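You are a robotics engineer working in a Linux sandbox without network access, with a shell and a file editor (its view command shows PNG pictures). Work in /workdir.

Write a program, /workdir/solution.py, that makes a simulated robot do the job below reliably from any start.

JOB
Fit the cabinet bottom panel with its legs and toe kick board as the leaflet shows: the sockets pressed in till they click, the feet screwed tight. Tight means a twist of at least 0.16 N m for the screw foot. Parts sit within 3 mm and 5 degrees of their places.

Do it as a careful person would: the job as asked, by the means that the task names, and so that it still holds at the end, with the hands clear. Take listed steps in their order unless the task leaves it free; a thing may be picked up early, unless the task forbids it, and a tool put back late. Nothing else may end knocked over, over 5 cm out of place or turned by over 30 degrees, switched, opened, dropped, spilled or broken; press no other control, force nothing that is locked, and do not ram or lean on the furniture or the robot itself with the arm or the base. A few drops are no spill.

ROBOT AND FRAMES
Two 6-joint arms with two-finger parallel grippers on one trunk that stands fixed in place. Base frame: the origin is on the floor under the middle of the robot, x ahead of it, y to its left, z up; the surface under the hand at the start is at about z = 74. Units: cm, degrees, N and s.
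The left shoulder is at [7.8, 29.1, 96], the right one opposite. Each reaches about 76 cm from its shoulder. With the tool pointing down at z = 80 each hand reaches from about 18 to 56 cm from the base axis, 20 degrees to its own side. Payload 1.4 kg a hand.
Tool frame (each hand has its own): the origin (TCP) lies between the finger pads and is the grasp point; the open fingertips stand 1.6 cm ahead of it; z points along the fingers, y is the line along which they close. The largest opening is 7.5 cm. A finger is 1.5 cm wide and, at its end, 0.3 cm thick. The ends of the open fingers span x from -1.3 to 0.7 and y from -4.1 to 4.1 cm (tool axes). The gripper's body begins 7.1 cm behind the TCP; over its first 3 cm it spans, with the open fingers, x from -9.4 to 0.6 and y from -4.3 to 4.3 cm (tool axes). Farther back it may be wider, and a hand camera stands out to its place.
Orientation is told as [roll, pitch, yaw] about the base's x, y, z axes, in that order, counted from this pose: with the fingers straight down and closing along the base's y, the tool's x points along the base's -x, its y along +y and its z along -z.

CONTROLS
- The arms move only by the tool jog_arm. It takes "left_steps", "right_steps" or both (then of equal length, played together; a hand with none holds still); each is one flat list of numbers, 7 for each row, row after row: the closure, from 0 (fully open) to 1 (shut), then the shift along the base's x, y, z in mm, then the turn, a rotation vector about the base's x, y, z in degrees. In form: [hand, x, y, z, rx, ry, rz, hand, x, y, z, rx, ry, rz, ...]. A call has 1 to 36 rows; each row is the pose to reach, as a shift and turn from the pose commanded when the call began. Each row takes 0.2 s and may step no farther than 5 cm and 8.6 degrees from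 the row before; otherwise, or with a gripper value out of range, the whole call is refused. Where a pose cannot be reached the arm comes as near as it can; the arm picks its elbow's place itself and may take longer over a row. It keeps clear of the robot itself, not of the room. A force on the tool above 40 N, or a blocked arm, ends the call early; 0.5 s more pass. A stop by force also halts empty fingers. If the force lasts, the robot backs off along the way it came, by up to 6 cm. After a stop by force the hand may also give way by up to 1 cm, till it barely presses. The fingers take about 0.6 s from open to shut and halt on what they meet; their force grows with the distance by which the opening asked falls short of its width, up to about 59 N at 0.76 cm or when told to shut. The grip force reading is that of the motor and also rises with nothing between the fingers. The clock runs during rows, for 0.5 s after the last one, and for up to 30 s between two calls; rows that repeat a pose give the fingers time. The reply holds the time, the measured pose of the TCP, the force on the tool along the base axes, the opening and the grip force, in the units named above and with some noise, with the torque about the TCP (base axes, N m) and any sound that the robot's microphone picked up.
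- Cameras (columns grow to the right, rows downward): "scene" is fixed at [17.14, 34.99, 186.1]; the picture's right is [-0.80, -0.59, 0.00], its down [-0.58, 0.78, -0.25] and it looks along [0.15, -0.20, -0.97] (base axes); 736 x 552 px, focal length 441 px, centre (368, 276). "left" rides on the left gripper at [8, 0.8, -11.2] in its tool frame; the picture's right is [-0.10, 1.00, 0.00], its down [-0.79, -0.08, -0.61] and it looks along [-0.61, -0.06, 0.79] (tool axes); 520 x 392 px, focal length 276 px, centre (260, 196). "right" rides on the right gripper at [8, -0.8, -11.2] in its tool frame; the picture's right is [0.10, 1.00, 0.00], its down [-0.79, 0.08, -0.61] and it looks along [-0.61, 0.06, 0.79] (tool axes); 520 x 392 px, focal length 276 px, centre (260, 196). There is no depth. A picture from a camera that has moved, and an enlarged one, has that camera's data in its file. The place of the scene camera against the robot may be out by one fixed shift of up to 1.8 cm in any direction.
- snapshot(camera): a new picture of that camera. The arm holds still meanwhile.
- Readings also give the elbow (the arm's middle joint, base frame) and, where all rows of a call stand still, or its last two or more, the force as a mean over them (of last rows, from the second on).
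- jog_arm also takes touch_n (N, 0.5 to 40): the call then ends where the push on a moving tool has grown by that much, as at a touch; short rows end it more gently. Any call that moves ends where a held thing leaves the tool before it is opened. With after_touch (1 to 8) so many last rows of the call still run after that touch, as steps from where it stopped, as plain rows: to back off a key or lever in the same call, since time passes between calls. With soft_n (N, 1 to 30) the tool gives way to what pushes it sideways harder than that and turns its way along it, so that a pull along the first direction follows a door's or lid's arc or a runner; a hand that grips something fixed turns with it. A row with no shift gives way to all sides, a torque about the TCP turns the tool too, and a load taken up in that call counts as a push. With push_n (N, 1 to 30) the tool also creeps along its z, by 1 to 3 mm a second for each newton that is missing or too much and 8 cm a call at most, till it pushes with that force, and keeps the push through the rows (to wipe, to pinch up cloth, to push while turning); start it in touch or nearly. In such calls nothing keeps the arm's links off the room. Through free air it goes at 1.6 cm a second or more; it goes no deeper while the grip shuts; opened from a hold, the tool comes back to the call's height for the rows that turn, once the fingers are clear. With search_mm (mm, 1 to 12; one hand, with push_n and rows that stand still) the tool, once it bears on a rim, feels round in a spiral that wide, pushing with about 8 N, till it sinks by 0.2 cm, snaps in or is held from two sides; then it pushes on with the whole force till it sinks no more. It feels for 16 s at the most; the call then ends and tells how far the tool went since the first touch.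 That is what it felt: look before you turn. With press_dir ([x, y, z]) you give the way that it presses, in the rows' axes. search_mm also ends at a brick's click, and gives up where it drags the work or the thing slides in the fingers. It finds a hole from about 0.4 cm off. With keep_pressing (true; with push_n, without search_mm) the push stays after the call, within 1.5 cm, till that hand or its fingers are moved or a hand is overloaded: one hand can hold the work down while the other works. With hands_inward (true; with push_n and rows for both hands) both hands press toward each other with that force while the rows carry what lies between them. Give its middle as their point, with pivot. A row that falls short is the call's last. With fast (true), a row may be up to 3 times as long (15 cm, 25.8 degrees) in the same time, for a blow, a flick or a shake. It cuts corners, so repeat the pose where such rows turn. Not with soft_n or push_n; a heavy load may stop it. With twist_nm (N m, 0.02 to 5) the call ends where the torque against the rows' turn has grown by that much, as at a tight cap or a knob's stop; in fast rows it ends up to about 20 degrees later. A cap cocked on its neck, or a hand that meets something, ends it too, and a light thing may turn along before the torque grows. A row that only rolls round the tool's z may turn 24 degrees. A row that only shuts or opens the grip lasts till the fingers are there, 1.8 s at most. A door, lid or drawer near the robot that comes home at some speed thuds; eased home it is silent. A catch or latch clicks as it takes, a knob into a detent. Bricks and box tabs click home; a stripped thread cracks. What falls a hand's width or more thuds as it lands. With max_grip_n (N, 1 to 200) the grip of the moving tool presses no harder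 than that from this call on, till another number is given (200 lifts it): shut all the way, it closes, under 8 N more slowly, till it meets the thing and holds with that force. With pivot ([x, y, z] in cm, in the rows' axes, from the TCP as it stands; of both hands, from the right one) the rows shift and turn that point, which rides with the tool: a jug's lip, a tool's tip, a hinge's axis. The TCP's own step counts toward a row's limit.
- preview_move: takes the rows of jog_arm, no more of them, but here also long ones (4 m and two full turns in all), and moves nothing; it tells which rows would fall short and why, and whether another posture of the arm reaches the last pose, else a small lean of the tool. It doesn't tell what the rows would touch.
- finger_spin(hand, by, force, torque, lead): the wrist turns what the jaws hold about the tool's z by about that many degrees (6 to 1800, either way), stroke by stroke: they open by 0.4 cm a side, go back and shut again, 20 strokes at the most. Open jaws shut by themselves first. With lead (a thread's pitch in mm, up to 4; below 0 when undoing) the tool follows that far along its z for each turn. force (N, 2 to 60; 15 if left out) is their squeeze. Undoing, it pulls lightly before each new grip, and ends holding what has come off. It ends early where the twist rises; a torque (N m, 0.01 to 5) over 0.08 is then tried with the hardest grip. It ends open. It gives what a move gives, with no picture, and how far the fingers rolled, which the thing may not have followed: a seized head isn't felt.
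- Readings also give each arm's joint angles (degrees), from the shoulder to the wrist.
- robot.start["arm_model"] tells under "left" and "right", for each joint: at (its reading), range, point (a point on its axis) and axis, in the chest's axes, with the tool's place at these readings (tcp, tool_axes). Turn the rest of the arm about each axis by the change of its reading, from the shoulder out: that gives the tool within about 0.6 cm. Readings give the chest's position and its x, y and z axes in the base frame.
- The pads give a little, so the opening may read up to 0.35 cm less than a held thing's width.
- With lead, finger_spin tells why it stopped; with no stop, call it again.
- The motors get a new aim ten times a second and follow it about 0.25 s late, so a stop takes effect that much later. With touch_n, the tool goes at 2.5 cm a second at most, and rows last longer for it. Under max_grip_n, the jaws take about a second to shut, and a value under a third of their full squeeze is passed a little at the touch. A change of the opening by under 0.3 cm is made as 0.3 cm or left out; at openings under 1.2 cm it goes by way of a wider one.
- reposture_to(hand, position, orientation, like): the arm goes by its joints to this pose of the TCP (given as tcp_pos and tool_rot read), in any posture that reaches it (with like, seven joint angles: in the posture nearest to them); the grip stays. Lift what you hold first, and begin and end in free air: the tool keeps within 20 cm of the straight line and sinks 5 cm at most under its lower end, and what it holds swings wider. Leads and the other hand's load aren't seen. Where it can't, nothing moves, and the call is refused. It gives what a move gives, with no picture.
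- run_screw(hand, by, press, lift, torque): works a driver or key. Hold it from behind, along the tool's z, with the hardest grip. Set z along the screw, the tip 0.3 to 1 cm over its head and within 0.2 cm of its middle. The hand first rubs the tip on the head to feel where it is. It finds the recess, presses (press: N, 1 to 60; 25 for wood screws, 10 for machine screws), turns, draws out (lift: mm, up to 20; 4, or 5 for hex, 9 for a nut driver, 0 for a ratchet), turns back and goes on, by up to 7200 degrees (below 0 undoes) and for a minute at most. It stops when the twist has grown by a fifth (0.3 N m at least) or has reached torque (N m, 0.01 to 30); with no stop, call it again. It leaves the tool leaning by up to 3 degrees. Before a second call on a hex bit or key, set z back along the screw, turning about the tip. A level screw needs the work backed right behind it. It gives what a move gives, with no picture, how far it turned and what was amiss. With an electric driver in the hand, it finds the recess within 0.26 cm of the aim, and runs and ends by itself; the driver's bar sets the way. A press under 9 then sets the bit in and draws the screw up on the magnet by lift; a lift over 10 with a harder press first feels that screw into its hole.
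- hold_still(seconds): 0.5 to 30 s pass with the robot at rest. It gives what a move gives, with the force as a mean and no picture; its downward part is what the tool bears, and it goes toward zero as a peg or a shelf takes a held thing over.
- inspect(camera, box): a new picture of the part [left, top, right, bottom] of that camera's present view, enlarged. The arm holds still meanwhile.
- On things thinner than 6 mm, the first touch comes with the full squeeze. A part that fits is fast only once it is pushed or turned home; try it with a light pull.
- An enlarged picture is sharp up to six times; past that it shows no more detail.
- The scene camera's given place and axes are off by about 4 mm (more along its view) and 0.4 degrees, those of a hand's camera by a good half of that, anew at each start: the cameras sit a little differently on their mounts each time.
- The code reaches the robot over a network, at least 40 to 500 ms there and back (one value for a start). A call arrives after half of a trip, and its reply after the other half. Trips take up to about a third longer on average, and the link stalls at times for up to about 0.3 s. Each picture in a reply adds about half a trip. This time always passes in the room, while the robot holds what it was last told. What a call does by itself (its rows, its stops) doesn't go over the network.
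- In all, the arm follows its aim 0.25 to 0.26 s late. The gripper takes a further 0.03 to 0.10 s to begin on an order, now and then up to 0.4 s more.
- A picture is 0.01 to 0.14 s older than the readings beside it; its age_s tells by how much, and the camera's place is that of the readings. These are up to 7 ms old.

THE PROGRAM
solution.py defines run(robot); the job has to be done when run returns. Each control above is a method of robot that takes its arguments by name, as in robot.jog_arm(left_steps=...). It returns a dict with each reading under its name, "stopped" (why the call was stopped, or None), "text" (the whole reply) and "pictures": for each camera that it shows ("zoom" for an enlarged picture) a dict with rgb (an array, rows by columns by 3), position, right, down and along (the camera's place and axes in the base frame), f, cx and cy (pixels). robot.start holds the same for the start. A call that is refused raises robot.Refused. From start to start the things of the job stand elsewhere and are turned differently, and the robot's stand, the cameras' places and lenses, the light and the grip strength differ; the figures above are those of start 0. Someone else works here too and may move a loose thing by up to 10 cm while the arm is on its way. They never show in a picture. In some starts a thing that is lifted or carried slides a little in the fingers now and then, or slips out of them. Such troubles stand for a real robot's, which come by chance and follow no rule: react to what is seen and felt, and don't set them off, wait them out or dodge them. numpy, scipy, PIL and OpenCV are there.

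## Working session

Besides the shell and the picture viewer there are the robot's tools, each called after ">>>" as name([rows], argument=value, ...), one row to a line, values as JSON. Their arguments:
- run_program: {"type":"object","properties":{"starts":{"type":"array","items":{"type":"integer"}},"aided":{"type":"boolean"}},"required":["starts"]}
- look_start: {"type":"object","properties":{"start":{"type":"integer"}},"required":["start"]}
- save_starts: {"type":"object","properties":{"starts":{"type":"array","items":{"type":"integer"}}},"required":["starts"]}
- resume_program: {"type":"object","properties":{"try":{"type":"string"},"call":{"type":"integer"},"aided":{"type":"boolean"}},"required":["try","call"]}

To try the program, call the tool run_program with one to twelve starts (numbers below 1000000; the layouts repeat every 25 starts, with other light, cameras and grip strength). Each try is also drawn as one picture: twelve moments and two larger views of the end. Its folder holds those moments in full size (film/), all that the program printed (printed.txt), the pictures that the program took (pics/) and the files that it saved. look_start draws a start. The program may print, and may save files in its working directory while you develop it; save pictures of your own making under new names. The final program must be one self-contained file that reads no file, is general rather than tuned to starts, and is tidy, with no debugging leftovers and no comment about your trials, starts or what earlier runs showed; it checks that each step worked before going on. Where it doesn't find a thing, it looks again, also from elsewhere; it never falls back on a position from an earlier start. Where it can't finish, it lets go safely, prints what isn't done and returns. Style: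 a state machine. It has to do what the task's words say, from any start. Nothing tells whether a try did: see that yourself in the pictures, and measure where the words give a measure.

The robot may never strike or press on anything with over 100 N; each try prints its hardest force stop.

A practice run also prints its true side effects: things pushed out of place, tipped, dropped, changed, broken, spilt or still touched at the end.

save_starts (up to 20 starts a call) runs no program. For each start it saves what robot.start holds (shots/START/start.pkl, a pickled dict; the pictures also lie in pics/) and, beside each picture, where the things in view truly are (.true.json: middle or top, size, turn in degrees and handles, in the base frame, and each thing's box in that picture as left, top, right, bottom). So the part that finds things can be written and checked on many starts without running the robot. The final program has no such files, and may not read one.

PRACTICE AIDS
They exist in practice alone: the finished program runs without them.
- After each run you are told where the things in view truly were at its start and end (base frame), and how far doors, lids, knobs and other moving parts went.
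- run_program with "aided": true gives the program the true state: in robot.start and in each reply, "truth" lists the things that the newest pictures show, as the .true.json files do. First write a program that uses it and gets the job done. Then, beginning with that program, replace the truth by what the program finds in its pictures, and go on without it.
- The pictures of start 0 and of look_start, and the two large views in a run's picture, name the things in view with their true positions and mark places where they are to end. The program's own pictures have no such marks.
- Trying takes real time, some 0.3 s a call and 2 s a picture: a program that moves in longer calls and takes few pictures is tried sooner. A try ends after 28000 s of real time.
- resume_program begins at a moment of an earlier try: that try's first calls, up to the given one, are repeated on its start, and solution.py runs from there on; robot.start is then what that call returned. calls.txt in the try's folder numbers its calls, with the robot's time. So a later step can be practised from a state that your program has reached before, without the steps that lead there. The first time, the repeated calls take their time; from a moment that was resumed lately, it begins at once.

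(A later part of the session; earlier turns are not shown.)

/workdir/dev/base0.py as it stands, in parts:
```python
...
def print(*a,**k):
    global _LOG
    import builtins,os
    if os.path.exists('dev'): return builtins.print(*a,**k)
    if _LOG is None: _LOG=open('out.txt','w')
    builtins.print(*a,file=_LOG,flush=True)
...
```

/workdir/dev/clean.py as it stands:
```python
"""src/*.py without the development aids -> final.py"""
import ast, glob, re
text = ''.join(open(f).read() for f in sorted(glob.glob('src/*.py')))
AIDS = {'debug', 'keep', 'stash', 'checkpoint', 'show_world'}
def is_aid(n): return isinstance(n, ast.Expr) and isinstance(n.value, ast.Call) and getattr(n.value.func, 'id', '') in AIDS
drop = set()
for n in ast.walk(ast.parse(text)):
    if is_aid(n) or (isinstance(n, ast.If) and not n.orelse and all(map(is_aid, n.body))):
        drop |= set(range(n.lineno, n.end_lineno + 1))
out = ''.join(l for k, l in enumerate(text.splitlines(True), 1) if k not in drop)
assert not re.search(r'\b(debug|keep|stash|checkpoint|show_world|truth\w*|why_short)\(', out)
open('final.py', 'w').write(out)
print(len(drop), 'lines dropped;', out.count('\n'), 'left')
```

```bash
cd /workdir; python dev/clean.py; sed -n 1,760p final.py
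```

```text
59 lines dropped; 2465 left
"""Fits the cabinet bottom panel with its sockets, legs, clips, feet and toe kick board.

Units: cm, degrees, N.  Poses are 4 x 4 matrices in the base frame.
"""
import copy
import itertools
from collections import namedtuple
from enum import Enum

import cv2
import numpy as np
from scipy.ndimage import map_coordinates
from scipy.optimize import least_squares
from scipy.spatial import ConvexHull
from scipy.spatial.transform import Rotation

TABLE_Z = 74.0
PANEL_Z = TABLE_Z + 1.8
UP = np.array([0.0, 0.0, 1.0])


# ---------------------------------------------------------------- geometry

def rot(vector):
    """Rotation matrices from rotation vectors."""
    vector = np.asarray(vector, float)
    return Rotation.from_rotvec(vector.reshape(-1, 3), degrees=True).as_matrix().reshape(vector.shape + (3,))


def rot_about(axis, angle):
    return rot(np.asarray(angle, float)[..., None] * np.eye(3)['xyz'.index(axis)])


def rotvec(matrix):
    return Rotation.from_matrix(matrix).as_rotvec(degrees=True)


def pose(place=(0, 0, 0), axes=np.eye(3)):
    place, axes = np.asarray(place, float), np.asarray(axes, float)
    out = np.zeros(np.broadcast_shapes(place.shape[:-1], axes.shape[:-2]) + (4, 4))
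    out[..., :3, :3], out[..., :3, 3], out[..., 3, 3] = axes, place, 1
    return out


def turn(axis, angle):
    return pose(axes=rot_about(axis, angle))


def inv(frame):
    return np.linalg.inv(frame)


def apply(frame, points):
    """Points of a frame (or of each of several frames) in the outer frame."""
    points = np.asarray(points, float)
    if frame.ndim == 2:
        return points @ frame[:3, :3].T + frame[:3, 3]
    return points @ frame[..., :3, :3].swapaxes(-1, -2) + frame[..., None, :3, 3]


def shifted(frame, shift):
    return pose(shift) @ frame


def nudged(frame, step):
    """A pose shifted by step[:3] and turned about its own origin by step[3:]."""
    return pose(frame[:3, 3] + step[:3], rot(step[3:]) @ frame[:3, :3])


def step_between(start, end):
    return np.r_[end[:3, 3] - start[:3, 3], rotvec(end[:3, :3] @ start[:3, :3].T)]


def unit(vector):
    return vector / (np.linalg.norm(vector, axis=-1, keepdims=True) + 1e-12)


def norm(vector):
    return np.linalg.norm(vector, axis=-1)


def yaw_of(frame):
    return np.degrees(np.arctan2(frame[1, 0], frame[0, 0]))


def lean_of(frame):
    return np.degrees(np.arccos(np.clip(frame[2, 2], -1, 1)))


def wrapped(angle, period=360):
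    return (angle + period / 2) % period - period / 2


def ramp(value, zero, one):
    return np.clip((value - zero) / (one - zero), 0, 1)


# ---------------------------------------------------------------- shapes

def circle(radius, x=0.0, y=0.0, sides=32):
    angle = (np.arange(sides) + 0.5) * 2 * np.pi / sides
    return np.c_[np.cos(angle), np.sin(angle)] * radius / np.cos(np.pi / sides) ** 0.5 + [x, y]


def rectangle(length, width, x=0.0, y=0.0, corner=0.0):
    signs = np.array([[1, 1], [-1, 1], [-1, -1], [1, -1]])
    middles = signs * [length / 2 - corner, width / 2 - corner] + [x, y]
    return np.repeat(middles, 5, 0) + circle(corner, sides=20) if corner else middles


class Solid:
    """A convex outline drawn out from z = low to high, maybe tapered or with holes."""

    def __init__(self, outline, low, high, top=None, holes=()):
        top = outline if top is None else top
        self.low = np.c_[outline, np.full(len(outline), low)]
        self.high = np.c_[top, np.full(len(top), high)]
        self.corners = np.r_[self.low, self.high]
        self.sides = unit(np.cross(np.roll(self.low, -1, 0) - self.low, self.high - self.low))
        self.normals = np.r_[self.sides, [UP, -UP]]
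        self.offsets = np.r_[(self.sides * self.low).sum(1), high, -low]
        self.holes = holes

    def edges(self):
        """Start, end and the normals of the two faces of every edge."""
        ups = np.tile(UP, (len(self.low), 1))
        yield self.low, np.roll(self.low, -1, 0), -ups, self.sides
        yield self.high, np.roll(self.high, -1, 0), ups, self.sides
        yield self.low, self.high, np.roll(self.sides, 1, 0), self.sides
        for hole in self.holes:
            ups = np.tile(UP, (len(hole.low), 1))
            for rim, face, own in ((hole.high, ups, self.high), (hole.low, -ups, self.low)):
                if abs(rim[0, 2] - own[0, 2]) < 1e-3:
                    yield rim, np.roll(rim, -1, 0), face, -hole.sides

    def span(self, eye, rays):
        """Where rays from the eye enter and leave the solid."""
        slope = rays @ self.normals.T
        at = (self.offsets - self.normals @ eye) / np.where(abs(slope) < 1e-9, 1e-9, slope)
        return np.where(slope < 0, at, 0).max(1), np.where(slope >= 0, at, 1e6).min(1)

    def thickness(self, eye, rays, reach):
        """How much material the rays pass within their reach."""
        enter, leave = self.span(eye, rays)
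        leave = np.minimum(leave, reach)
        total = np.maximum(leave - enter, 0)
        for hole in self.holes:
            start, end = hole.span(eye, rays)
            total -= np.maximum(np.minimum(end, leave) - np.maximum(start, enter), 0)
        return total


class Shape:
    """Solids of one colour, with sample points along their edges."""

    def __init__(self, colour, solids, spacing=0.25):
        self.colour, self.solids = colour, solids
        self.corners = np.concatenate([solid.corners for solid in solids])
        self.middle = (self.corners.min(0) + self.corners.max(0)) / 2
        self.size = np.ptp(self.corners, axis=0)
        start, end, first, second = map(np.concatenate, zip(*(e for solid in solids for e in solid.edges())))
        count = np.maximum(np.round(norm(end - start) / spacing), 1).astype(int)
        edge = np.repeat(np.arange(len(count)), count)
        share = np.concatenate([(np.arange(n) + 0.5) / n for n in count])
        self.points = start[edge] + share[:, None] * (end - start)[edge]
        self.tangents = unit(end - start)[edge]
        self.first, self.second = first[edge], second[edge]
        self.creased = (self.first * self.second).sum(1) < 0.6

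    def blocks(self, eye, points, reach):
        rays = unit(points - eye)
        return sum(solid.thickness(eye, rays, reach) for solid in self.solids) > 0.008

    def seen_from(self, eye):
        """Visible edge points, their outward directions, and which of them lie on the outline."""
        rays = unit(self.points - eye)
        first, second = (self.first * rays).sum(1) < 0, (self.second * rays).sum(1) < 0
        keep = np.flatnonzero((first != second) | (first & second & self.creased))
        keep = keep[~self.blocks(eye, self.points[keep], norm(self.points[keep] - eye) - 0.03)]
        points = self.points[keep]
        outward = unit(np.cross(self.tangents[keep], rays[keep]))
        outward *= np.sign((outward * (self.first + self.second)[keep]).sum(1))[:, None]
        return points, outward, ~self.blocks(eye, points + 0.1 * outward, 1e6)

    def resting(self, axes, place):
        """The pose with these axes, its middle over place and its lowest point at place's height."""
        frame = pose(axes=axes)
        corners = apply(frame, self.corners)
        return shifted(frame, np.asarray(place) - np.r_[apply(frame, self.middle)[:2], corners[:, 2].min()])


FRONT_X, REAR_X, LEG_Y, PEG_X, EYE_X, PIN_Y = -4.8, 7.0, 10.5, 1.8, 3.5, 2.1
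STATIONS = [(x, y) for x in (REAR_X, FRONT_X) for y in (LEG_Y, -LEG_Y)]

PANEL = Shape('white', [Solid(rectangle(22, 30), -0.01, 0, holes=[
    Solid(outline, -0.01, 0) for outline in [np.array([[-9.42, 0], [-6.85, -1.8], [-6.85, 1.8]])]
    + [circle(0.54, x, y + peg, 12) for x, y in STATIONS for peg in (-PEG_X, PEG_X)]])], 0.6)
THICK_PANEL = Shape('white', [Solid(rectangle(22, 30), -1.8, 0, holes=PANEL.solids[0].holes)], 0.6)
SOCKET = Shape('black', [Solid(rectangle(5.6, 4.4, corner=0.8), 1.0, 1.8),
                         Solid(circle(1.95), 1.8, 3.6, holes=[Solid(rectangle(1.9, 1.9), 1.9, 3.6)])]
               + [Solid(circle(0.5, x, sides=16), 0.1, 1.0) for x in (-PEG_X, PEG_X)])
LEG = Shape('black', [Solid(rectangle(1.5, 1.5), 0, 0.15, rectangle(1.78, 1.78)), Solid(rectangle(1.78, 1.78), 0.15, 1.6),
                      Solid(circle(1.5), 1.6, 7.6, holes=[Solid(circle(0.92, sides=24), 5.0, 7.6)])])
CLIP = Shape('orange', [Solid(circle(2.0), 0, 1.6, holes=[Solid(circle(1.55), 0, 1.6)]),
                        Solid(circle(0.9, EYE_X, sides=24), 0, 1.6, holes=[Solid(circle(0.45, EYE_X, sides=16), 0, 1.6)]),
                        Solid(rectangle(0.8, 0.8, 2.3), 0, 1.6)])
FOOT = Shape('grey', [Solid(circle(0.87, sides=16), 0, 1.85), Solid(circle(2.3), 1.85, 3.17),
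                      Solid(circle(2.3), 3.17, 3.3, circle(2.16))])
BOARD = Shape('brown', [Solid(rectangle(30, 1.2), 0, 9.6)], 0.35)


def fingertips(width):
    """The ends of both fingers in the tool frame."""
    return Shape('black', [Solid(rectangle(3.7, 0.95, -1.25, side * (width / 2 + 0.475)), -2.0, 1.5,
                                 rectangle(1.1, 0.3, 0.05, side * (width / 2 + 0.15))) for side in (1, -1)])


def gripper_body(width):
    """The roots of the fingers and the rails in the tool frame."""
    roots = [Solid(rectangle(10, 2.5, -4.4, side * (width / 2 + 1.25)), -5.1, -2.0,
                   rectangle(3.8, 1.0, -1.3, side * (width / 2 + 0.5))) for side in (1, -1)]
    return Shape('black', roots + [Solid(rectangle(10, width + 5, -4.4), -6.8, -5.1),
                                   Solid(rectangle(10, 8.8, -4.4), -11, -6.3)], 5)


SOCKET_HOLDER = Shape('pink', [Solid(rectangle(15, 16.5), 0, 1.8, holes=[
    Solid(circle(0.55, x, y + peg, 12), 0.8, 1.8) for x in (-4, 4) for y in (-4.25, 4.25) for peg in (-PEG_X, PEG_X)])], 0.6)
LEG_HOLDER = Shape('pink', [Solid(rectangle(29, 15), 0, 1.8, holes=[
    Solid(outline, 0.2, 1.8) for y in (-4, 4) for outline in (
        circle(0.95, -11.7, y, 16), circle(0.95, -3.9, y, 16), rectangle(1.9, 1.9, 3.6, y), rectangle(1.9, 1.9, 10.6, y))])], 0.6)
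LUMP = Shape('wood', [Solid(circle(7.5, sides=12), 0, 2.4)], 5)
RACK = Shape('wood', [Solid(rectangle(14, 6), 0, 0.6)]
             + [Solid(rectangle(2.2, 2.3, x, y), 0, 2.4) for x in (-5.9, 5.9) for y in (-1.85, 1.85)], 5)
BRACKETS = Shape('black', [Solid(rectangle(1.5, 2.2, x, 1.7), 4.3, 5.4) for x in (-LEG_Y, LEG_Y)])
PINS = Shape('white', [Solid(circle(0.4, x, PIN_Y, 12), 2.8, 4.3) for x in (-LEG_Y, LEG_Y)])
BOARD_ROOM = Shape('brown', [Solid(rectangle(31, 2.4), 0, 10.2)] + [Solid(rectangle(2.7, 2.8, x, 2), 2.2, 6) for x in (-LEG_Y, LEG_Y)], 5)
SLAB = Shape('white', [Solid(rectangle(22.2, 30, -0.1), -1.8, 0)], 5)
LEAFLET = Shape('white', [Solid(rectangle(0.3, 42), 0, 29.7)], 1)
STAND = Shape('black', [Solid(rectangle(24.4, 86, 4), 80, 89.5), Solid(circle(4, -2, sides=8), 89.5, 190)]
              + [Solid(circle(5.5, 6, y, 8), 89.5, 100) for y in (-30, 30)], 20)
UNSEEN = Shape('white', [Solid(rectangle(200, 200, 70), -2, 9), Solid(rectangle(100, 200, 71), 0, 26)], 50)

# A way to hold a part: the width between the pads, the point of the pads that lies on its axis, how high that is
# at the least, how low the fingertips may reach, what it costs, the headings that fit (None: any), where along
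# the part's x, how much wider the fingers open for it, and where along the part's y.
Hold = namedtuple('Hold', 'width pad height floor cost headings along play across', defaults=(None, 0, 1.8, 0))
DEEP_PAD, MID_PAD, TIP_PAD, VERY_TIPS, PAST_TIPS = (-1.0, -1.0), (-0.5, 0.1), (-0.15, 0.9), (0, 1.35), (0, 1.95)
# A kind of thing: how many there are, the turn after which it looks the same, the leans at which it can rest,
# what shows of it in a holder and how deep it sinks there, how high over its seat it arrives, its weight,
# its holds, those that are only for tight spots, how far to each side of its seat it is worked, and the force
# that snaps it home.
Kind = namedtuple('Kind', 'name shape count period leans sunk depth rise weight holds spare_holds sweep snap',
                  defaults=([('x', 0)], None, 0, 0, 0, [], [], 0, 0))
SOCKETS = Kind('socket', SOCKET, 4, 180, [('x', 0), ('x', 30), ('x', 98), ('y', 115), ('x', 180)],
               Shape('black', SOCKET.solids[:2]), 1.0, 2.2, 0.35,
               [Hold(3.9, TIP_PAD, 2.6, 2.0, 0), Hold(4.4, TIP_PAD, 1.4, -9, 1.5, (0, 180))],
               [Hold(3.9, TIP_PAD, 3.0, 2.0, 1), Hold(3.9, VERY_TIPS, 3.1, 2.0, 5)], snap=23)
LEGS = Kind('leg', LEG, 4, 0, [('x', 0), ('x', 90), ('x', 180)], Shape('black', LEG.solids[2:]), 1.6, 2.8, 0.45,
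            [Hold(3.0, MID_PAD, 4.4, 0, 0), Hold(3.0, MID_PAD, 6.0, 0, 0.4),
             Hold(3.0, TIP_PAD, 4.2, 0, 0.6), Hold(3.0, TIP_PAD, 6.2, 0, 0.9)],
            [Hold(3.0, TIP_PAD, 2.5, 0, 2), Hold(3.0, TIP_PAD, 6.9, 0, 2), Hold(3.0, PAST_TIPS, 4.5, 0, 2)])
CLIPS = Kind('clip', CLIP, 2, 360, [('x', 0), ('x', 90)], None, 0, 7.2, 0.1, [Hold(4.0, TIP_PAD, 0.8, 0.2, 0)],
             [Hold(1.8, TIP_PAD, 0.8, 0.2, 4, along=EYE_X)])
FEET = Kind('foot', FOOT, 4, 0, [('x', 0), ('x', 52), ('x', 90), ('x', 180)], Shape('grey', FOOT.solids[1:]), 1.6, 2.8, 0.3,
            [Hold(4.7, MID_PAD, 2.55, -9, 0), Hold(4.7, TIP_PAD, 2.55, 1.8, 0.2)],
            [Hold(4.7, TIP_PAD, 2.9, -9, 1), Hold(4.7, VERY_TIPS, 2.9, -9, 5)])
BOARDS = Kind('board', BOARD, 1, 180, rise=3.0, weight=2.6, sweep=4.0,
              holds=[Hold(1.2, DEEP_PAD, 8.4, 0, abs(along) / 2, (0, 180), along) for along in (0, -2.5, 2.5)],
              spare_holds=[Hold(1.2, DEEP_PAD, 8.4, 0, 4, (0, 180), along) for along in (-6, 6)])
# A fallen board is taken by a bracket if it lies on its back, and by its raised edge if it lies on its brackets.
FALLEN_HOLDS = ([Hold(1.6, TIP_PAD, 4.85, -9, 4, (90, -90), along, 2.6, 1.9) for along in (-LEG_Y, LEG_Y)]
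                + [Hold(1.2, DEEP_PAD, 8.6, 0, 4 + abs(along) / 3, (0, 180), along, 3.6) for along in (-7, 0, 7)])
HOLDERS = [Kind('leg holder', LEG_HOLDER, 1, 180), Kind('socket holder', SOCKET_HOLDER, 1, 180)]
ASSEMBLY = Shape('black', [Solid(circle(2.4, x, y, 12), 0, 10.4) for x, y in STATIONS], 5)


# ---------------------------------------------------------------- pictures

Fit = namedtuple('Fit', 'frame information support cover score')


class View:
    """One picture, the pose of its camera, and the colour that white has in it."""

    def __init__(self, picture, white=None, correction=np.eye(4)):
        axes = np.array([picture['right'], picture['down'], picture['along']], float).T
        self.frame = correction @ pose(picture['position'], Rotation.from_matrix(axes).as_matrix())
        self.focal, self.centre = picture['f'], np.array([picture['cx'], picture['cy']], float)
        self.rgb = np.asarray(picture['rgb'], np.float32)
        self.white = white
        self.hidden = np.zeros(self.rgb.shape[:2], np.uint8)
        self._colours = {}

    @property
    def eye(self):
        return self.frame[:3, 3]

    def project(self, points):
        local = (np.asarray(points, float) - self.eye) @ self.frame[:3, :3]
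< truncated lines 301-473 >
... N m), place of the base, camera mount.
ERROR_MEAN = np.r_[np.zeros(6), 0.07, 0.07, 0.07, 0.55, 0.7, 0.6, np.zeros(12)]
ERROR_SPREAD = np.r_[[2.0] * 6, 0.01, 0.1, 0.1, 0.3, 0.3, 0.01, [1.5] * 3, 0.2, 0.2, 0.6, [0.04] * 3, [0.25] * 3]


class Setback(Exception):
    """A step did not go as planned."""


def tool_axes(heading, tilt=0):
    """Fingers down, then swung out by tilt toward the heading."""
    return rot_about('z', heading) @ rot_about('y', -np.asarray(tilt)) @ FINGERS_DOWN


def shoulder(side):
    return np.array([6.0, 30.0 * side, 96.0])


def joints_for(side, tools):
    """The six joint angles that bring the tool to each pose; out of reach the elbow is straight."""
    wrist = (tools @ [-4.4, 0, -16.63, 1])[..., :3] - shoulder(side)
    ahead, fingers = unit(wrist * [1, 1, 0]), tools[..., :3, 2]
    across = np.cross(UP, ahead)
    pitch = np.arctan2((fingers * ahead).sum(-1), fingers[..., 2]) % (2 * np.pi)
    out, up = (wrist * ahead).sum(-1) - 2 - 7.4 * np.sin(pitch), wrist[..., 2] - 7.4 * np.cos(pitch)
    upper, fore, reach = 26.4, np.hypot(24.5, 6), np.hypot(out, up)
    raised = np.arccos(np.clip((upper ** 2 + reach ** 2 - fore ** 2) / (2 * upper * reach), -1, 1))
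    bent = np.arccos(np.clip((upper ** 2 + fore ** 2 - reach ** 2) / (2 * upper * fore), -1, 1))
    lift, elbow = np.pi / 2 - np.arctan2(up, out) - raised, np.pi - bent + np.arctan2(6, 24.5)
    hinge = np.cross(np.sin(pitch)[..., None] * ahead + np.cos(pitch)[..., None] * UP, across)
    back = -tools[..., :3, 0]
    roll = np.arctan2(-(np.cross(hinge, back) * fingers).sum(-1), (hinge * back).sum(-1))
    swing = np.arcsin(np.clip((fingers * across).sum(-1), -1, 1))
    return np.degrees(np.stack([-side * np.arctan2(wrist[..., 1], wrist[..., 0]), lift, elbow,
                                pitch - lift - elbow, np.pi / 2 + side * swing, side * roll], -1))


def unstretched(joints, least):
    """Draws the hand in till the elbow has this bend at least; near a straight elbow the force readings run wild."""
    return joints + np.maximum(least - joints[..., 2:3], 0) * np.array([0, -0.49, 1, -0.51, 0, 0])


def joint_margin(joints):
    return np.minimum(joints - JOINT_LOW, JOINT_HIGH - joints).min(-1)


def linkage(side, joints):
    """The tool's pose, and a point and the direction of each joint's axis."""
    axes = np.array([[0, 0, -side], [0, 1, 0], [0, 1, 0], [0, 1, 0], [side, 0, 0], [0, 0, side]], float)
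    frame, points, directions = pose(shoulder(side)), [], []
    for point, axis, turned in zip(JOINT_POINTS, axes, rot(axes * (joints - [0, 0, 90, 90, 90, 0])[:, None])):
        points.append(apply(frame, point))
        directions.append(frame[:3, :3] @ axis)
        frame = frame @ pose(point - turned @ point, turned)
    return frame @ pose([22.1, 0, 8.37], FINGERS_DOWN), np.array(points), np.array(directions)


def jacobian(side, joints, point):
    """Joint torques (N m) for each unit of force (N) at a point and of torque."""
    _, points, directions = linkage(side, joints)
    return np.c_[np.cross(directions, point - points) / 100, directions]


def weight_torques(side, joints):
    tool, points, directions = linkage(side, joints)
    links = [((points[1] + points[2]) / 2, 1.2, 1), ((points[2] + points[3]) / 2, 0.9, 2),
             (points[4], 0.4, 3), (apply(tool, [-4, 0, -10]), 0.7, 5)]
    return sum((np.cross(middle - points, -0.0981 * mass * UP) * directions).sum(1) * (np.arange(6) <= last)
               for middle, mass, last in links)


def true_tool(side, joints, errors, load=0.0):
    """Where the tool really is at these joint readings, while the joints bear down with load (N m)."""
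    bent = joints + errors[:6] + errors[6:12] * (weight_torques(side, joints) - LOAD_SHARE * load)
    return nudged(np.eye(4), errors[12:18]) @ linkage(side, bent)[0]


class Arm:
    """One arm with its gripper and camera: knows its true pose and moves it."""

    def __init__(self, robot, name):
        self.robot, self.name, self.side = robot, name, 1 if name == 'left' else -1
        self.errors, self.mount, self.white = ERROR_MEAN.copy(), np.eye(4), None
        self.closure, self.parked, self.aim_known, self.clicked = 0.0, False, False, False
        self.weight, self.balance = 0.0, np.zeros(3)
        self.take(robot.start)
        self.aim = self.ordered = self.joints

    def take(self, reply):
        axes = Rotation.from_euler('xyz', reply[self.name + '_tool_rot'], degrees=True).as_matrix() @ FINGERS_DOWN
        self.reading = pose(reply[self.name + '_tcp_pos'], axes)
        self.joints = joints_for(self.side, self.reading)
        self.width, self.twist = reply[self.name + '_grip_width'], reply[self.name + '_wrist_torque'][2]
        self.clicked |= any(sound in str(reply.get('heard')) for sound in ('snap', 'click'))
        self.stopped = reply.get('stopped')
        if self.stopped:
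            self.aim, self.ordered, self.aim_known = self.joints, self.joints, False

    @property
    def load(self):
        """The torques with which the joints press on something, beyond their friction."""
        lag = self.aim - self.joints
        return STIFFNESS * (lag - np.clip(lag, -DEAD_BAND, DEAD_BAND))

    @property
    def tool(self):
        return true_tool(self.side, self.joints, self.errors, self.load)

    @property
    def lagging(self):
        lag = step_between(self.reading, linkage(self.side, self.aim)[0])
        return norm(lag[:3]) > 1.3 or norm(lag[3:]) > 3

    def pressing(self):
        """The force with which the tool presses down."""
        slopes = jacobian(self.side, self.joints, self.reading[:3, 3])
        return -np.linalg.lstsq(slopes[:, :3], self.load, rcond=None)[0][2]

    def joints_near(self, tools):
        """The joint readings for tool poses, but for the give of the links."""
        return joints_for(self.side, inv(nudged(np.eye(4), self.errors[12:18])) @ tools) - self.errors[:6]

    def joints_at(self, tool):
        """The joint readings at which the tool really has this pose, as far as their ranges allow."""
        joints = self.joints_near(tool)
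        joints = unstretched(joints - self.errors[6:12] * weight_torques(self.side, joints), JOINT_LOW[2] + 1)
        return np.clip(joints, JOINT_LOW + 1, JOINT_HIGH - 1)

    def lead(self, joints, force, point):
        """By how much the aims must run ahead of these joint readings to press with a force at a point."""
        torques = jacobian(self.side, joints + self.errors[:6], point)[:, :3] @ force
        return torques * (1 / STIFFNESS + LOAD_SHARE * self.errors[6:12])

    def aim_for(self, tool, force, point):
        """The joint aims at which the tool has this pose while it presses with a force at a point."""
        joints = self.joints_at(tool)
        return joints + self.lead(joints, force, point)

    def order_for(self, aim):
        """The joint angles to ask for, so that the weight in the hand, at its point of balance, brings the arm down to this aim."""
        return aim + self.weight * jacobian(self.side, aim, apply(linkage(self.side, aim)[0], self.balance))[:, 2] / STIFFNESS

    def strides(self, path):
        """For each step along a path of joint angles: the tool's shift, its swing, and the turn of lift or elbow."""
        poses = [linkage(self.side, joints)[0] for joints in path]
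        steps = np.array([step_between(a, b) for a, b in zip(poses, poses[1:])])
        return np.c_[norm(steps[:, :3]), norm(steps[:, 3:]), abs(np.diff(path, axis=0))[:, 1:3].max(1)]

    def play(self, aims, joint_step=90.0, **options):
        """Runs through joint aims, a row or more each; returns why it was stopped, if it was."""
        self.parked = False
        widest, done = 25 if options.get('fast') else 8.5, 0
        orders = [self.ordered, *map(self.order_for, aims)]
        counts = (self.strides(orders) / [0.54 * widest, 0.96 * widest, joint_step]).max(1).astype(int) + 1
        aims, orders = (np.concatenate([path[:1]] + [np.linspace(a, b, n + 1)[1:] for a, b, n in zip(path, path[1:], counts)])
                        for path in ([self.aim, *aims], orders))
        poses = [linkage(self.side, order)[0] for order in orders]
        while done < len(poses) - 1:
            rows = [np.zeros(6)]
            for tool in poses[done + 1:done + 37]:
                row = step_between(poses[done], tool)
                if len(rows) > 1 and (norm(row[3:]) > 170 or norm(row[3:] - rows[-1][3:]) > widest):
                    break
                rows.append(row)
            steps = [float(x) for row in rows[1:] for x in (self.closure, *10 * row[:3], *row[3:])]
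            reply = self.robot.jog_arm(**{self.name + '_steps': steps}, **options)
            done += len(rows) - 1
            self.aim, self.ordered = aims[done], orders[done]
            self.take(reply)
            if OUT_OF_REACH in reply['text'] and not self.stopped:
                self.reposture(self.joints)
                self.stopped = OUT_OF_REACH
            if self.stopped:
                break
        return self.stopped

    def paced(self, path, shift, swing):
        """Rows of at most this shift and swing along a path of joint aims from the present one, eased at both ends."""
        path = np.array([self.aim, *path])
        fine = np.concatenate([np.linspace(a, b, int(abs(b - a).max() / 4) + 2)[1:] for a, b in zip(path, path[1:])])
        fine = np.r_[path[:1], fine]
        length = np.r_[0, np.cumsum((self.strides(fine) / [shift, swing, 1.7 * shift]).max(1) + 1e-6)]
        for count in itertools.count(1):
            row = np.arange(count)
            strides = np.minimum(1, np.minimum(1.8 * (row + 1), 0.3 * (count - row) ** 2) / shift)
            if strides.sum() >= length[-1]:
                marks = np.cumsum(strides) / strides.sum() * length[-1]
                return list(np.stack([np.interp(marks, length, column) for column in fine.T], -1))

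    def follow(self, path, shift=4.0, swing=7.5):
        """Moves through free air along joint readings, the last of them landed with friction allowed for."""
        before = path[max(len(path) - 3, 0)] if len(path) > 1 else self.joints
        last = path[-1] + np.clip(path[-1] - before, -0.6 * DEAD_BAND, 0.6 * DEAD_BAND)
        stopped = self.play(self.paced([*path[:-1], last], shift, swing), **({'fast': True} if swing > 8 else {}))
        if stopped == OUT_OF_REACH:
            rest = path[norm(np.array(path) - self.joints).argmin() + 2:] or [last]
            self.reposture(rest[0])
            if len(rest) > 1:
                self.follow(rest[1:], shift, swing)
        elif stopped:
            raise Setback(f'the {self.name} arm was stopped: {stopped}')

    def line(self, *tools):
        """Moves the tool along straight lines."""
        path = []
        for start, end in zip([self.tool, *tools], tools):
            step = step_between(start, end)
            count = int(max(norm(step[:3]) / 2, norm(step[3:]) / 10)) + 1
            path += [self.joints_at(nudged(start, step * (k + 1) / count)) for k in range(count)]
        self.follow(path, 2.0)

    def reposture(self, joints):
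        """Goes straight to these joint readings, which also makes the aim known again."""
        order = self.order_for(joints)
        tool = linkage(self.side, order)[0]
        angles = Rotation.from_matrix(tool[:3, :3] @ FINGERS_DOWN).as_euler('xyz', degrees=True)
        reply = self.robot.reposture_to(hand=self.name, position=tool[:3, 3].tolist(), orientation=angles.tolist(),
                                        like=np.insert(joints, 2, 0).tolist())
        self.aim, self.ordered, self.aim_known = joints, order, True
        self.take(reply)

    def settle(self):
        """After a stop the robot's aim is only roughly known; this sets it anew."""
        if not self.aim_known:
            self.reposture(self.aim)

    @property
    def parking(self):
        return pose([8, 55 * self.side, 100], tool_axes(85 * self.side, 8))

    def open_to(self, width):
        """Sets the opening for the next move."""
        self.closure = float(np.clip(1 - width / FULL_OPENING, 0, 1))

    def work_fingers(self, width):
        self.open_to(width)
        self.play([self.aim] * 2)

    def view_of(self, picture):
        """A picture of the hand's camera with its true pose, and the gripper marked as hiding things."""
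        tool = self.tool
        view = View(picture, self.white, tool @ nudged(np.eye(4), self.errors[18:]) @ self.mount @ inv(self.reading))
        grow = int(0.2 * view.pixels_per_cm(tool[:3, 3]))
        view.hidden = (view.mask([(fingertips(self.width), tool)], grow // 2 + 1)
                       | view.mask([(gripper_body(self.width), tool)], grow * 2))
        return view

    def mark_in(self, view):
        """Marks what this arm hides in the view of another camera."""
        joints = apply(nudged(np.eye(4), self.errors[12:18]), linkage(self.side, self.joints + self.errors[:6])[1])
        links = np.linspace(joints[1:4], joints[2:5], 10).reshape(-1, 3)
        hand, radii = hand_points(self.width)
        for point, radius in zip(np.r_[links, apply(self.tool, hand)], np.r_[np.full(len(links), 6.5), radii + 1.2]):
            cv2.circle(view.hidden, view.project(point).astype(int).tolist(), int(radius * view.pixels_per_cm(point)), 1, -1)

    def look(self):
        return self.view_of(self.robot.snapshot(camera=self.name)['pictures'][self.name])

    def zoom(self, view, point, span):
        """An enlarged picture about span (cm) high round a point of the present view."""
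        return self.view_of(self.robot.inspect(camera=self.name, box=view.box(point, span))['pictures']['zoom'])


# ---------------------------------------------------------------- planning

Move = namedtuple('Move', 'arm hold grip target final cost')
Obstacles = namedtuple('Obstacles', 'supports others')
BACK_OFF = 6.0
LIFT = 2.8
REGRIP_COST = 4.0
MOST_LEAD = 11.5                                        # the robot takes an arm that lags more for blocked


def hand_points(width):
    """Centres and radii of balls that cover the hand, in the tool frame."""
    balls = []
    for z, back, thick in [(1.5, -0.6, 0.3), (0.6, -1.3, 0.45), (-0.5, -2.1, 0.65), (-1.5, -2.9, 0.9),
                           (-2.6, -4.0, 1.3), (-3.6, -5.4, 1.8), (-4.6, -7.4, 2.2), (-5.6, -9.4, 2.5)]:
        for x, side, out in itertools.product(np.linspace(0.6, back, int((0.6 - back) / 1.4) + 2), (1, -1), (0, thick)):
            balls.append([x, side * (width / 2 + out), z, 0.4 * (z < -3)])
    balls += [[x, y, -7.6, 1.5] for x in np.linspace(-8.4, -0.4, 5) for y in np.linspace(-3.4, 3.4, 4)]
    balls += [[-4.4, 0, z, 3.6] for z in (-11, -14, -17)] + [[-8.5, 0, -9.8, 2], [8.4, 0, -12.1, 2.6]]
    balls += [[x, 0, -12.1, 1.2] for x in (0, 1.7, 3.4, 5.1)]
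    balls = np.array(balls)
    return balls[:, :3], balls[:, 3]


def arm_points(side, joints):
    """Centres and radii of balls that cover the wrist and forearm."""
```

```bash
cd /workdir; cat > dev/unused.py <<'EOF'
import ast, sys, collections
src = open(sys.argv[1]).read(); tree = ast.parse(src)
loads = collections.Counter(n.id for n in ast.walk(tree) if isinstance(n, ast.Name) and isinstance(n.ctx, ast.Load))
attrs = collections.Counter(n.attr for n in ast.walk(tree) if isinstance(n, ast.Attribute) and isinstance(n.ctx, ast.Load))
for n in tree.body:
    if isinstance(n, (ast.Import, ast.ImportFrom)):
        for a in n.names:
            name = (a.asname or a.name).split('.')[0]
            if not loads[name]: print('import', name)
    elif isinstance(n, (ast.FunctionDef, ast.ClassDef)):
        if not loads[n.name]: print('top', n.name)
    elif isinstance(n, ast.Assign):
        for t in n.targets:
            for m in ast.walk(t):
                if isinstance(m, ast.Name) and not loads[m.id]: print('const', m.id)
for c in ast.walk(tree):
    if isinstance(c, ast.ClassDef):
        for f in c.body:
            if isinstance(f, ast.FunctionDef) and not attrs[f.name] and not f.name.startswith('__'): print('method', c.name, f.name)
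for n in ast.walk(tree):
    if isinstance(n, ast.Attribute) and isinstance(n.ctx, ast.Store) and not attrs[n.attr]: print('attr', n.attr, n.lineno)
for f in ast.walk(tree):
    if isinstance(f, ast.FunctionDef):
        l = {n.id for n in ast.walk(f) if isinstance(n, ast.Name) and isinstance(n.ctx, ast.Load)}
        for n in ast.walk(f):
            if isinstance(n, ast.Name) and isinstance(n.ctx, ast.Store) and n.id not in l and n.id != '_': print('local', f.name, n.id, n.lineno)
        for a in f.args.args + f.args.kwonlyargs:
            if a.arg not in l and a.arg != 'self': print('arg', f.name, a.arg, f.lineno)
import builtins
defined = {n.id for n in ast.walk(tree) if isinstance(n, ast.Name) and isinstance(n.ctx, ast.Store)} | {n.name for n in ast.walk(tree) if isinstance(n, (ast.FunctionDef, ast.ClassDef))} | {n.arg for n in ast.walk(tree) if isinstance(n, ast.arg)} | {(a.asname or a.name).split('.')[0] for n in ast.walk(tree) if isinstance(n, (ast.Import, ast.ImportFrom)) for a in n.names} | {n.name for n in ast.walk(tree) if isinstance(n, ast.ExceptHandler)}
print('undefined', [k for k in loads if k not in defined and not hasattr(builtins, k)])
EOF
python dev/unused.py final.py; awk '{print length}' final.py | sort -n | tail -3; grep -n "#" final.py | grep -v "^[0-9]*:# ---" | head -60; grep -n "print(" final.py; cat dev/guard.py; cat dev/dbg.py | head -120
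```

```text
import ConvexHull
method Job calibrate
method Job survey
method Job read_tenon
method Job measure_board
method Job choose
method Job approach
method Job grasp
method Job carry
method Job set_down
method Job line_up
method Job enter
method Job press_home
method Job verify
method Job screw
method Job comb
method Job hang
method Job true_board
method Job verify_board
method Job recover
method Job finish
local verify weight 2257
local screw point 2279
undefined []
146
146
148
243:# A way to hold a part: the width between the pads, the point of the pads that lies on its axis, how high that is
244:# at the least, how low the fingertips may reach, what it costs, the headings that fit (None: any), where along
245:# the part's x, how much wider the fingers open for it, and where along the part's y.
248:# A kind of thing: how many there are, the turn after which it looks the same, the leans at which it can rest,
249:# what shows of it in a holder and how deep it sinks there, how high over its seat it arrives, its weight,
250:# its holds, those that are only for tight spots, how far to each side of its seat it is worked, and the force
251:# that snaps it home.
270:# A fallen board is taken by a bracket if it lies on its back, and by its raised edge if it lies on its brackets.
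467:STIFFNESS = np.radians([80, 80, 80, 10, 10, 10])        # N m per degree
468:DEAD_BAND = 0.28                                        # degrees that friction holds a joint off its aim
469:LOAD_SHARE = 0.42                                       # of the links' give, what a push at the hand brings out
472:# What the readings miss: joint offsets, give of the links (degrees per N m), place of the base, camera mount.
742:MOST_LEAD = 11.5                                        # the robot takes an arm that lags more for blocked
1504:# How a part goes in: how high over its seat it meets the rim, below which height it is in, the force that takes it
1505:# that far, the headings in which it can be dipped in, from where to where it is slid then, and its leading point.
1512:PIN_GAP = 1.28                                          # from a pin to the middle of the eye that it touches
1753:    # ---- getting about
1859:    # ---- finding out where things are
1966:    # ---- moving a part
2127:    # ---- fitting a part
2331:    # ---- hanging the board
2413:    # ---- after a setback, and at the end
1750:            print(f'Not done: {kind.name}' + ('' if kind is BOARDS else f' at station {station + 1}'))
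1751:        print(f'Gave up: {self.trouble}' if self.steps else 'All parts are fitted.')
def _experiments():
    if STOP.get('noscrew'):
        def screw(self):
            self.steps.pop(0); return State.CHOOSE
        Job.screw = screw
    if STOP.get('naive'):
        global overrun
        wise = overrun; plain_leave = Job.leave
        overrun = lambda *a: -1 if STOP['naive'] else wise(*a)
        def leave(self, pressed=True):
            STOP['naive'] = 0; return plain_leave(self, pressed)
        Job.leave = leave
    if STOP.get('nudge'):
        plain_approach = Job.approach
        def approach(self):
            if STOP['nudge']:
                x, y, a = STOP['nudge'].pop(0); old = self.world.panel
                self.world.place_panel(shifted(old, [x, y, 0]) @ turn('z', a)); debug('  NUDGE', x, y, a)
                if self.move.final: self.move = self.move._replace(target=self.world.panel @ inv(old) @ self.move.target)
            return plain_approach(self)
        Job.approach = approach
    if STOP.get('drop'):
        STEPS[:] = STEPS[-1:]; plain_choose, plain_down = Job.choose, Job.set_down; rng = np.random.default_rng(int(time.time()))
        def choose(self):
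            w = self.world; boards = w.parts(BOARDS); STOP['dropping'] = False
            if boards and boards[0].examined and not boards[0].fallen:
                part = boards[0]; debug('  STANDING', part.middle, truth_of(self, part)); part.set_downs = 0
                if not STOP['drop'] and STOP.get('resume'): return plain_choose(self)
                if not STOP['drop']: print('recovered'); raise Enough()
                for gap in (9, 7, 5, 3):
                    stops = w.stops(part, False, gap); stops = [s for s in stops if s[2, 3] < 75 or gap < 5]; rng.shuffle(stops)
                    for k in range(0, len(stops), 2):
                        move = choose_move(self.arms, part, stops[k:k + 2], [], w.obstacles(part))
                        if move and move.cost < 5 and 55 > move.target[0, 3] > 30 and abs(move.target[1, 3]) > 12:
                            self.part, self.move = part, move._replace(final=False); STOP['dropping'] = True; STOP['drop'] -= 1
                            return State.APPROACH
                print('no place to drop'); raise Enough()
            return plain_choose(self)
        def set_down(self):
            if not STOP['dropping']: return plain_down(self)
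            g = self.grip; way = -1 if STOP['drop'] % 2 else 1; debug('  DROP', way, g.goal[:3, 3], yaw_of(g.goal))
            g.arm.line(g.tool_at(np.r_[4 * UP, 12 * way * g.goal[:3, 0]])); g.arm.weight = 0; g.arm.open_to(7.5); g.arm.play([g.arm.aim] * 3)
            g.arm.line(shifted(g.arm.tool, 4 * UP)); self.setbacks = 0; self.searches = 0
            raise Setback('dropped')
        Job.choose, Job.set_down = choose, set_down
    if STOP.get('steps'): STEPS[:] = [STEPS[k] for k in STOP['steps']]
    if STOP.get('again'):
        plain = Job.verify_board
        def verify_board(self):
            state = plain(self)
            if not self.steps and STOP['again']:
                STOP['again'] -= 1; self.steps.append((BOARDS, 2)); self.world.loose.append(self.world.fitted.pop(('board', 2)))
                self.part.set_downs = 1
            return state
        Job.verify_board = verify_board
        plain_hang = Job.hang
        def hang(self):
            global PIN_GAP
            if STOP.get('sabotage') and not STOP['again']:
                STOP['sabotage'] = 0; PIN_GAP = -0.1 if CLOCK['n'] % 2 else 2.66; debug('  SABOTAGE', PIN_GAP)
            try: return plain_hang(self)
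            finally: PIN_GAP = 1.28
        Job.hang = hang
def run(robot):
    import traceback, glob
    _experiments()
    robot = Spy(robot); t0 = time.process_time()
    try:
        if STOP.get('resume'): job = revive(robot, STOP["resume"]); job.world.racks = job.world.racks or [(RACK, upright(p.frame, TABLE_Z)) for p in job.world.parts(BOARDS)]; job.scene.look(); job.run(State.CHOOSE)
        else: Job(robot).run()
    except Enough: print('stopped early')
    except Exception: debug(traceback.format_exc()); print('EXC', traceback.format_exc()[-200:])
    debug('cpu %.0f' % (time.process_time() - t0))


# ---- development aids
import os, pickle, time
np.set_printoptions(precision=2, suppress=True, linewidth=200)
_LOG = None
CLOCK = {'t': 0, 'n': 0}
def debug(*a):
    global _LOG
    if os.path.exists('src'):
        return print(*a)
    if _LOG is None:
        _LOG = open('out.txt', 'w')
    print('[%d %.0f]' % (CLOCK['n'], CLOCK['t']), *a, file=_LOG, flush=True)
class Spy:
    def __init__(s, robot):
        s.truth = None; s._r = robot; s.start = robot.start; s.Refused = robot.Refused; s.last = robot.start
    def __getattr__(s, name):
        def call(**k):
            r = getattr(s._r, name)(**k); CLOCK['n'] += 1; CLOCK['t'] = r.get('time_s', CLOCK['t']); s.last = r
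            if r.get('truth') is not None and 'pictures' in r and r['pictures']: s.truth = CLOCK['truth'] = r['truth']
            extra = {a: b for a, b in r.items() if not a.startswith(('left', 'right', 'chest', 'text', 'time_s', 'pictures', 'truth', 'both')) and b is not None}
            extra = {a: b for a, b in extra.items() if 'joints allow' not in a and not a.startswith(('stopped in', 'stops so'))}
            if STOP.get('raw') and name == 'jog_arm':
                h = 'left' if 'left_steps' in k else 'right'
                debug('   raw', len(k[h + '_steps']) // 7, np.array(k[h + '_steps'][-6:]), 'pos', np.array(r[h + '_tcp_pos']), np.array(r[h + '_tool_rot']), 'F', np.array(r[h + '_contact_force']), 'T', np.array(r[h + '_wrist_torque']), 'J', np.array(r[h + '_joint angles']))
                if STOP['raw'] > 1: debug('   text', r['text'].replace('\n', ' | '))
            if extra and name not in ('snapshot', 'inspect'): debug('   reply', name, extra)
            return r
        return call
def keep(tag, view, items, hidden=None):
    "saves an overlay picture"
    if os.path.exists('src'): return
    im = (255 * (view.rgb / 255) ** .6).astype('uint8')[..., ::-1].copy()
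    hidden = view.hidden if hidden is None else hidden
    im[(hidden > 0) & (cv2.erode(hidden, np.ones((3, 3), 'uint8')) == 0)] = (255, 120, 0)
    k = 2 if im.shape[1] < 600 else 1.5
    im = cv2.resize(im, None, fx=k, fy=k, interpolation=cv2.INTER_CUBIC)
    for sh, T in items:
        P, _, ol = sh.seen_from(apply(inv(T), view.eye))
        for p, s in zip(view.project(apply(T, P)) * k - .5, ol):
            if abs(p).max() < 5000: cv2.circle(im, tuple(int(x) for x in p * 8), 7, (0, 0, 255) if s else (0, 255, 0), -1, cv2.LINE_AA, 3)
    cv2.imwrite('k%04d_%s.jpg' % (CLOCK['n'], tag), im, [1, 85])
    if tag in STOP.get('views', ()):
        names = {id(v): n for n, v in globals().items() if isinstance(v, Shape)}; names.update({id(k.sunk): k.name + ' sunk' for k in ALL_KINDS.values()})
        stash('V' + tag, dict(frame=view.frame, focal=view.focal, centre=view.centre, white=view.white, rgb=view.rgb.astype('uint8'), hidden=np.packbits(view.hidden), mask=np.packbits(hidden), items=[(names.get(id(s)), T) for s, T in items], truth=CLOCK.get('truth')))
def stash(tag, obj):
    if not os.path.exists('src'): pickle.dump(obj, open('s%04d_%s.pkl' % (CLOCK['n'], tag), 'wb'))
def why_short(arm, path, width, load, obstacles):
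    tools = np.array([true_tool(arm.side, joints, arm.errors) for joints in path])
    points, radii = robot_points(arm.side, tools, width)
    if load is not None:
        points, radii = np.concatenate([points, apply(tools, load)], 1), np.r_[radii, np.zeros(len(load))]
    things = obstacles.supports + obstacles.others
    gaps = clearance(points, radii, things, table=True); k = 1 + gaps[1:-1].argmin()
    names = {id(v): n for n, v in globals().items() if isinstance(v, Shape)}
    g = min((float(clearance(points[k], radii, [t])), names.get(id(t[0]), '?')) for t in things)
    ball = np.argmin(clearance(points[k][:, None], radii[:, None], things))
    return 'k%d gap %.1f ends %.1f %.1f %s ball %d at %s' % (k, gaps[k], gaps[0], gaps[-1], g[1], ball, points[k][ball])
TRUE_NAMES = {'leg socket': 'socket', 'plinth leg': 'leg', 'kick clip': 'clip', 'screw foot': 'foot', 'toe kick board': 'board', 'leg holder': 'leg holder', 'socket holder': 'socket holder', 'cabinet bottom panel': 'panel'}
ALL_KINDS = {k.name: k for k in [SOCKETS, LEGS, CLIPS, FEET, BOARDS] + HOLDERS}
def truth_of(job, part, frame=None):
    T = getattr(job.robot, 'truth', None) or []
    mid = apply(part.frame if frame is None else frame, part.kind.shape.middle)
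    mine = [t for t in T if TRUE_NAMES.get(t['name']) == part.kind.name]
    if not mine: return ''
    t = min(mine, key=lambda t: norm(np.array(t['centre']) - mid)); P = [p for p in T if p['name'].startswith('cab')]
    return 'TRUE %s yaw %s tilt %s' % (t['centre'], t['yaw'], t['tilt']) + (' panel %s %s' % (P[0]['centre'][:2], P[0]['yaw']) if P else '')
def truth_all(job):
    T = getattr(job.robot, 'truth', None) or []
    P = [t for t in T if t['name'].startswith('cab')]
    P = CLOCK['P'] = P or CLOCK.get('P')
    if not P: return 'TRUE no panel'
    F = inv(pose(np.array(P[0]['centre']) + 0.9 * UP, rot_about('z', P[0]['yaw'] + 90)))
    out = []
    for name, tag in (('toe kick board', 'B'), ('kick clip', 'c'), ('screw foot', 'f')):
        for t in sorted((t for t in T if t['name'] == name), key=lambda t: t['centre'][1]):
            p = apply(F, t['centre'])
            if abs(p[0]) < 14 and abs(p[1]) < 14 and p[0] < 0: out.append('%s %.1f %.1f %.1f' % (tag, *p) + (' /%.0f' % wrapped(t['yaw'] - P[0]['yaw']) if tag != 'f' else '') + (' tilt %s' % t['tilt'] if t['tilt'] else ''))
    return 'TRUE ' + ' | '.join(out)
def truth_now(job):
    if not job.robot.start.get('truth'): return ''
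    job.robot.inspect(camera='scene', box=job.scene.wide.box(job.world.panel[:3, 3], 44)); return truth_all(job)
def show_world(job, views):
    w = job.world
    for p in w.loose: debug('  W', p.kind.name, p.middle, 'yaw %.0f lean %.0f' % (yaw_of(p.frame), lean_of(p.frame)), p.sunk)
    debug('  missing', {k: w.missing(v) for k, v in ALL_KINDS.items() if w.missing(v)})
    if views: keep('world', views[-1], [t for p in w.loose for t in p.things] + [(PANEL, w.panel)] + w.fixtures[1:])
    if not w.fitted: stash('W', (w.panel, [(p.kind.name, p.frame, p.sunk) for p in w.loose], w.fixtures[1][1], w.table))
def _part(p): return dict(vars(p), kind=p.kind.name, read_from=[] if p.kind is BOARDS else p.read_from)
def _unpart(d):
    p = Part(ALL_KINDS[d['kind']], d['frame']); vars(p).update(d); p.kind = ALL_KINDS[d['kind']]; return p
class Enough(BaseException): pass
STOP = {}
def checkpoint(job, state):
    if state is State.CHOOSE:
        w = job.world
        stash('J', dict(arms=[{k: v for k, v in vars(a).items() if k != 'robot'} for a in job.arms], scene=(job.scene.correction, job.scene.white),
                        panel=w.panel, grid=w.grid, table=w.table, leaflet=w.fixtures[1][1], loose=[_part(p) for p in w.loose],
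                        fitted={k: _part(p) for k, p in w.fitted.items()}, left=len(job.steps), lumps=[T for _, T in w.lumps], racks=[T for _, T in w.racks], missed=[_part(p) for p in w.missed], steps=[(k.name, s) for k, s in job.steps], arm=job.arms.index(job.arm), clock=dict(CLOCK)))
        if len(job.steps) <= STOP.get('left', -1): raise Enough()
    if CLOCK['t'] > STOP.get('t', 1e9) or job.setbacks > STOP.get('setbacks', 99): raise Enough()
def revive(robot, f):
    D = pickle.load(open(f, 'rb')); job = Job(robot)
    for a, d in zip(job.arms, D['arms']): vars(a).update(d); a.ordered = d.get('ordered', a.aim)
    job.scene.correction, job.scene.white = D['scene']; w = job.world = World(D['panel']); w.grid, w.table = D['grid'], D['table']
    w.fixtures[1] = (LEAFLET, D['leaflet']); w.loose = [_unpart(p) for p in D['loose']]; w.fitted = {k: _unpart(p) for k, p in D['fitted'].items()}
    w.racks = [(RACK, T) for T in D.get('racks', [])]; w.missed = [_unpart(p) for p in D.get('missed', [])]
    w.lumps = [(LUMP, T) for T in D.get('lumps', [])]; job.steps = [(ALL_KINDS[k], s) for k, s in D['steps']] if 'steps' in D else job.steps[len(job.steps) - D['left']:]; job.arm = job.arms[D['arm']]; job.calibrated = list(job.arms); CLOCK.update(D['clock'])
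    return job
```

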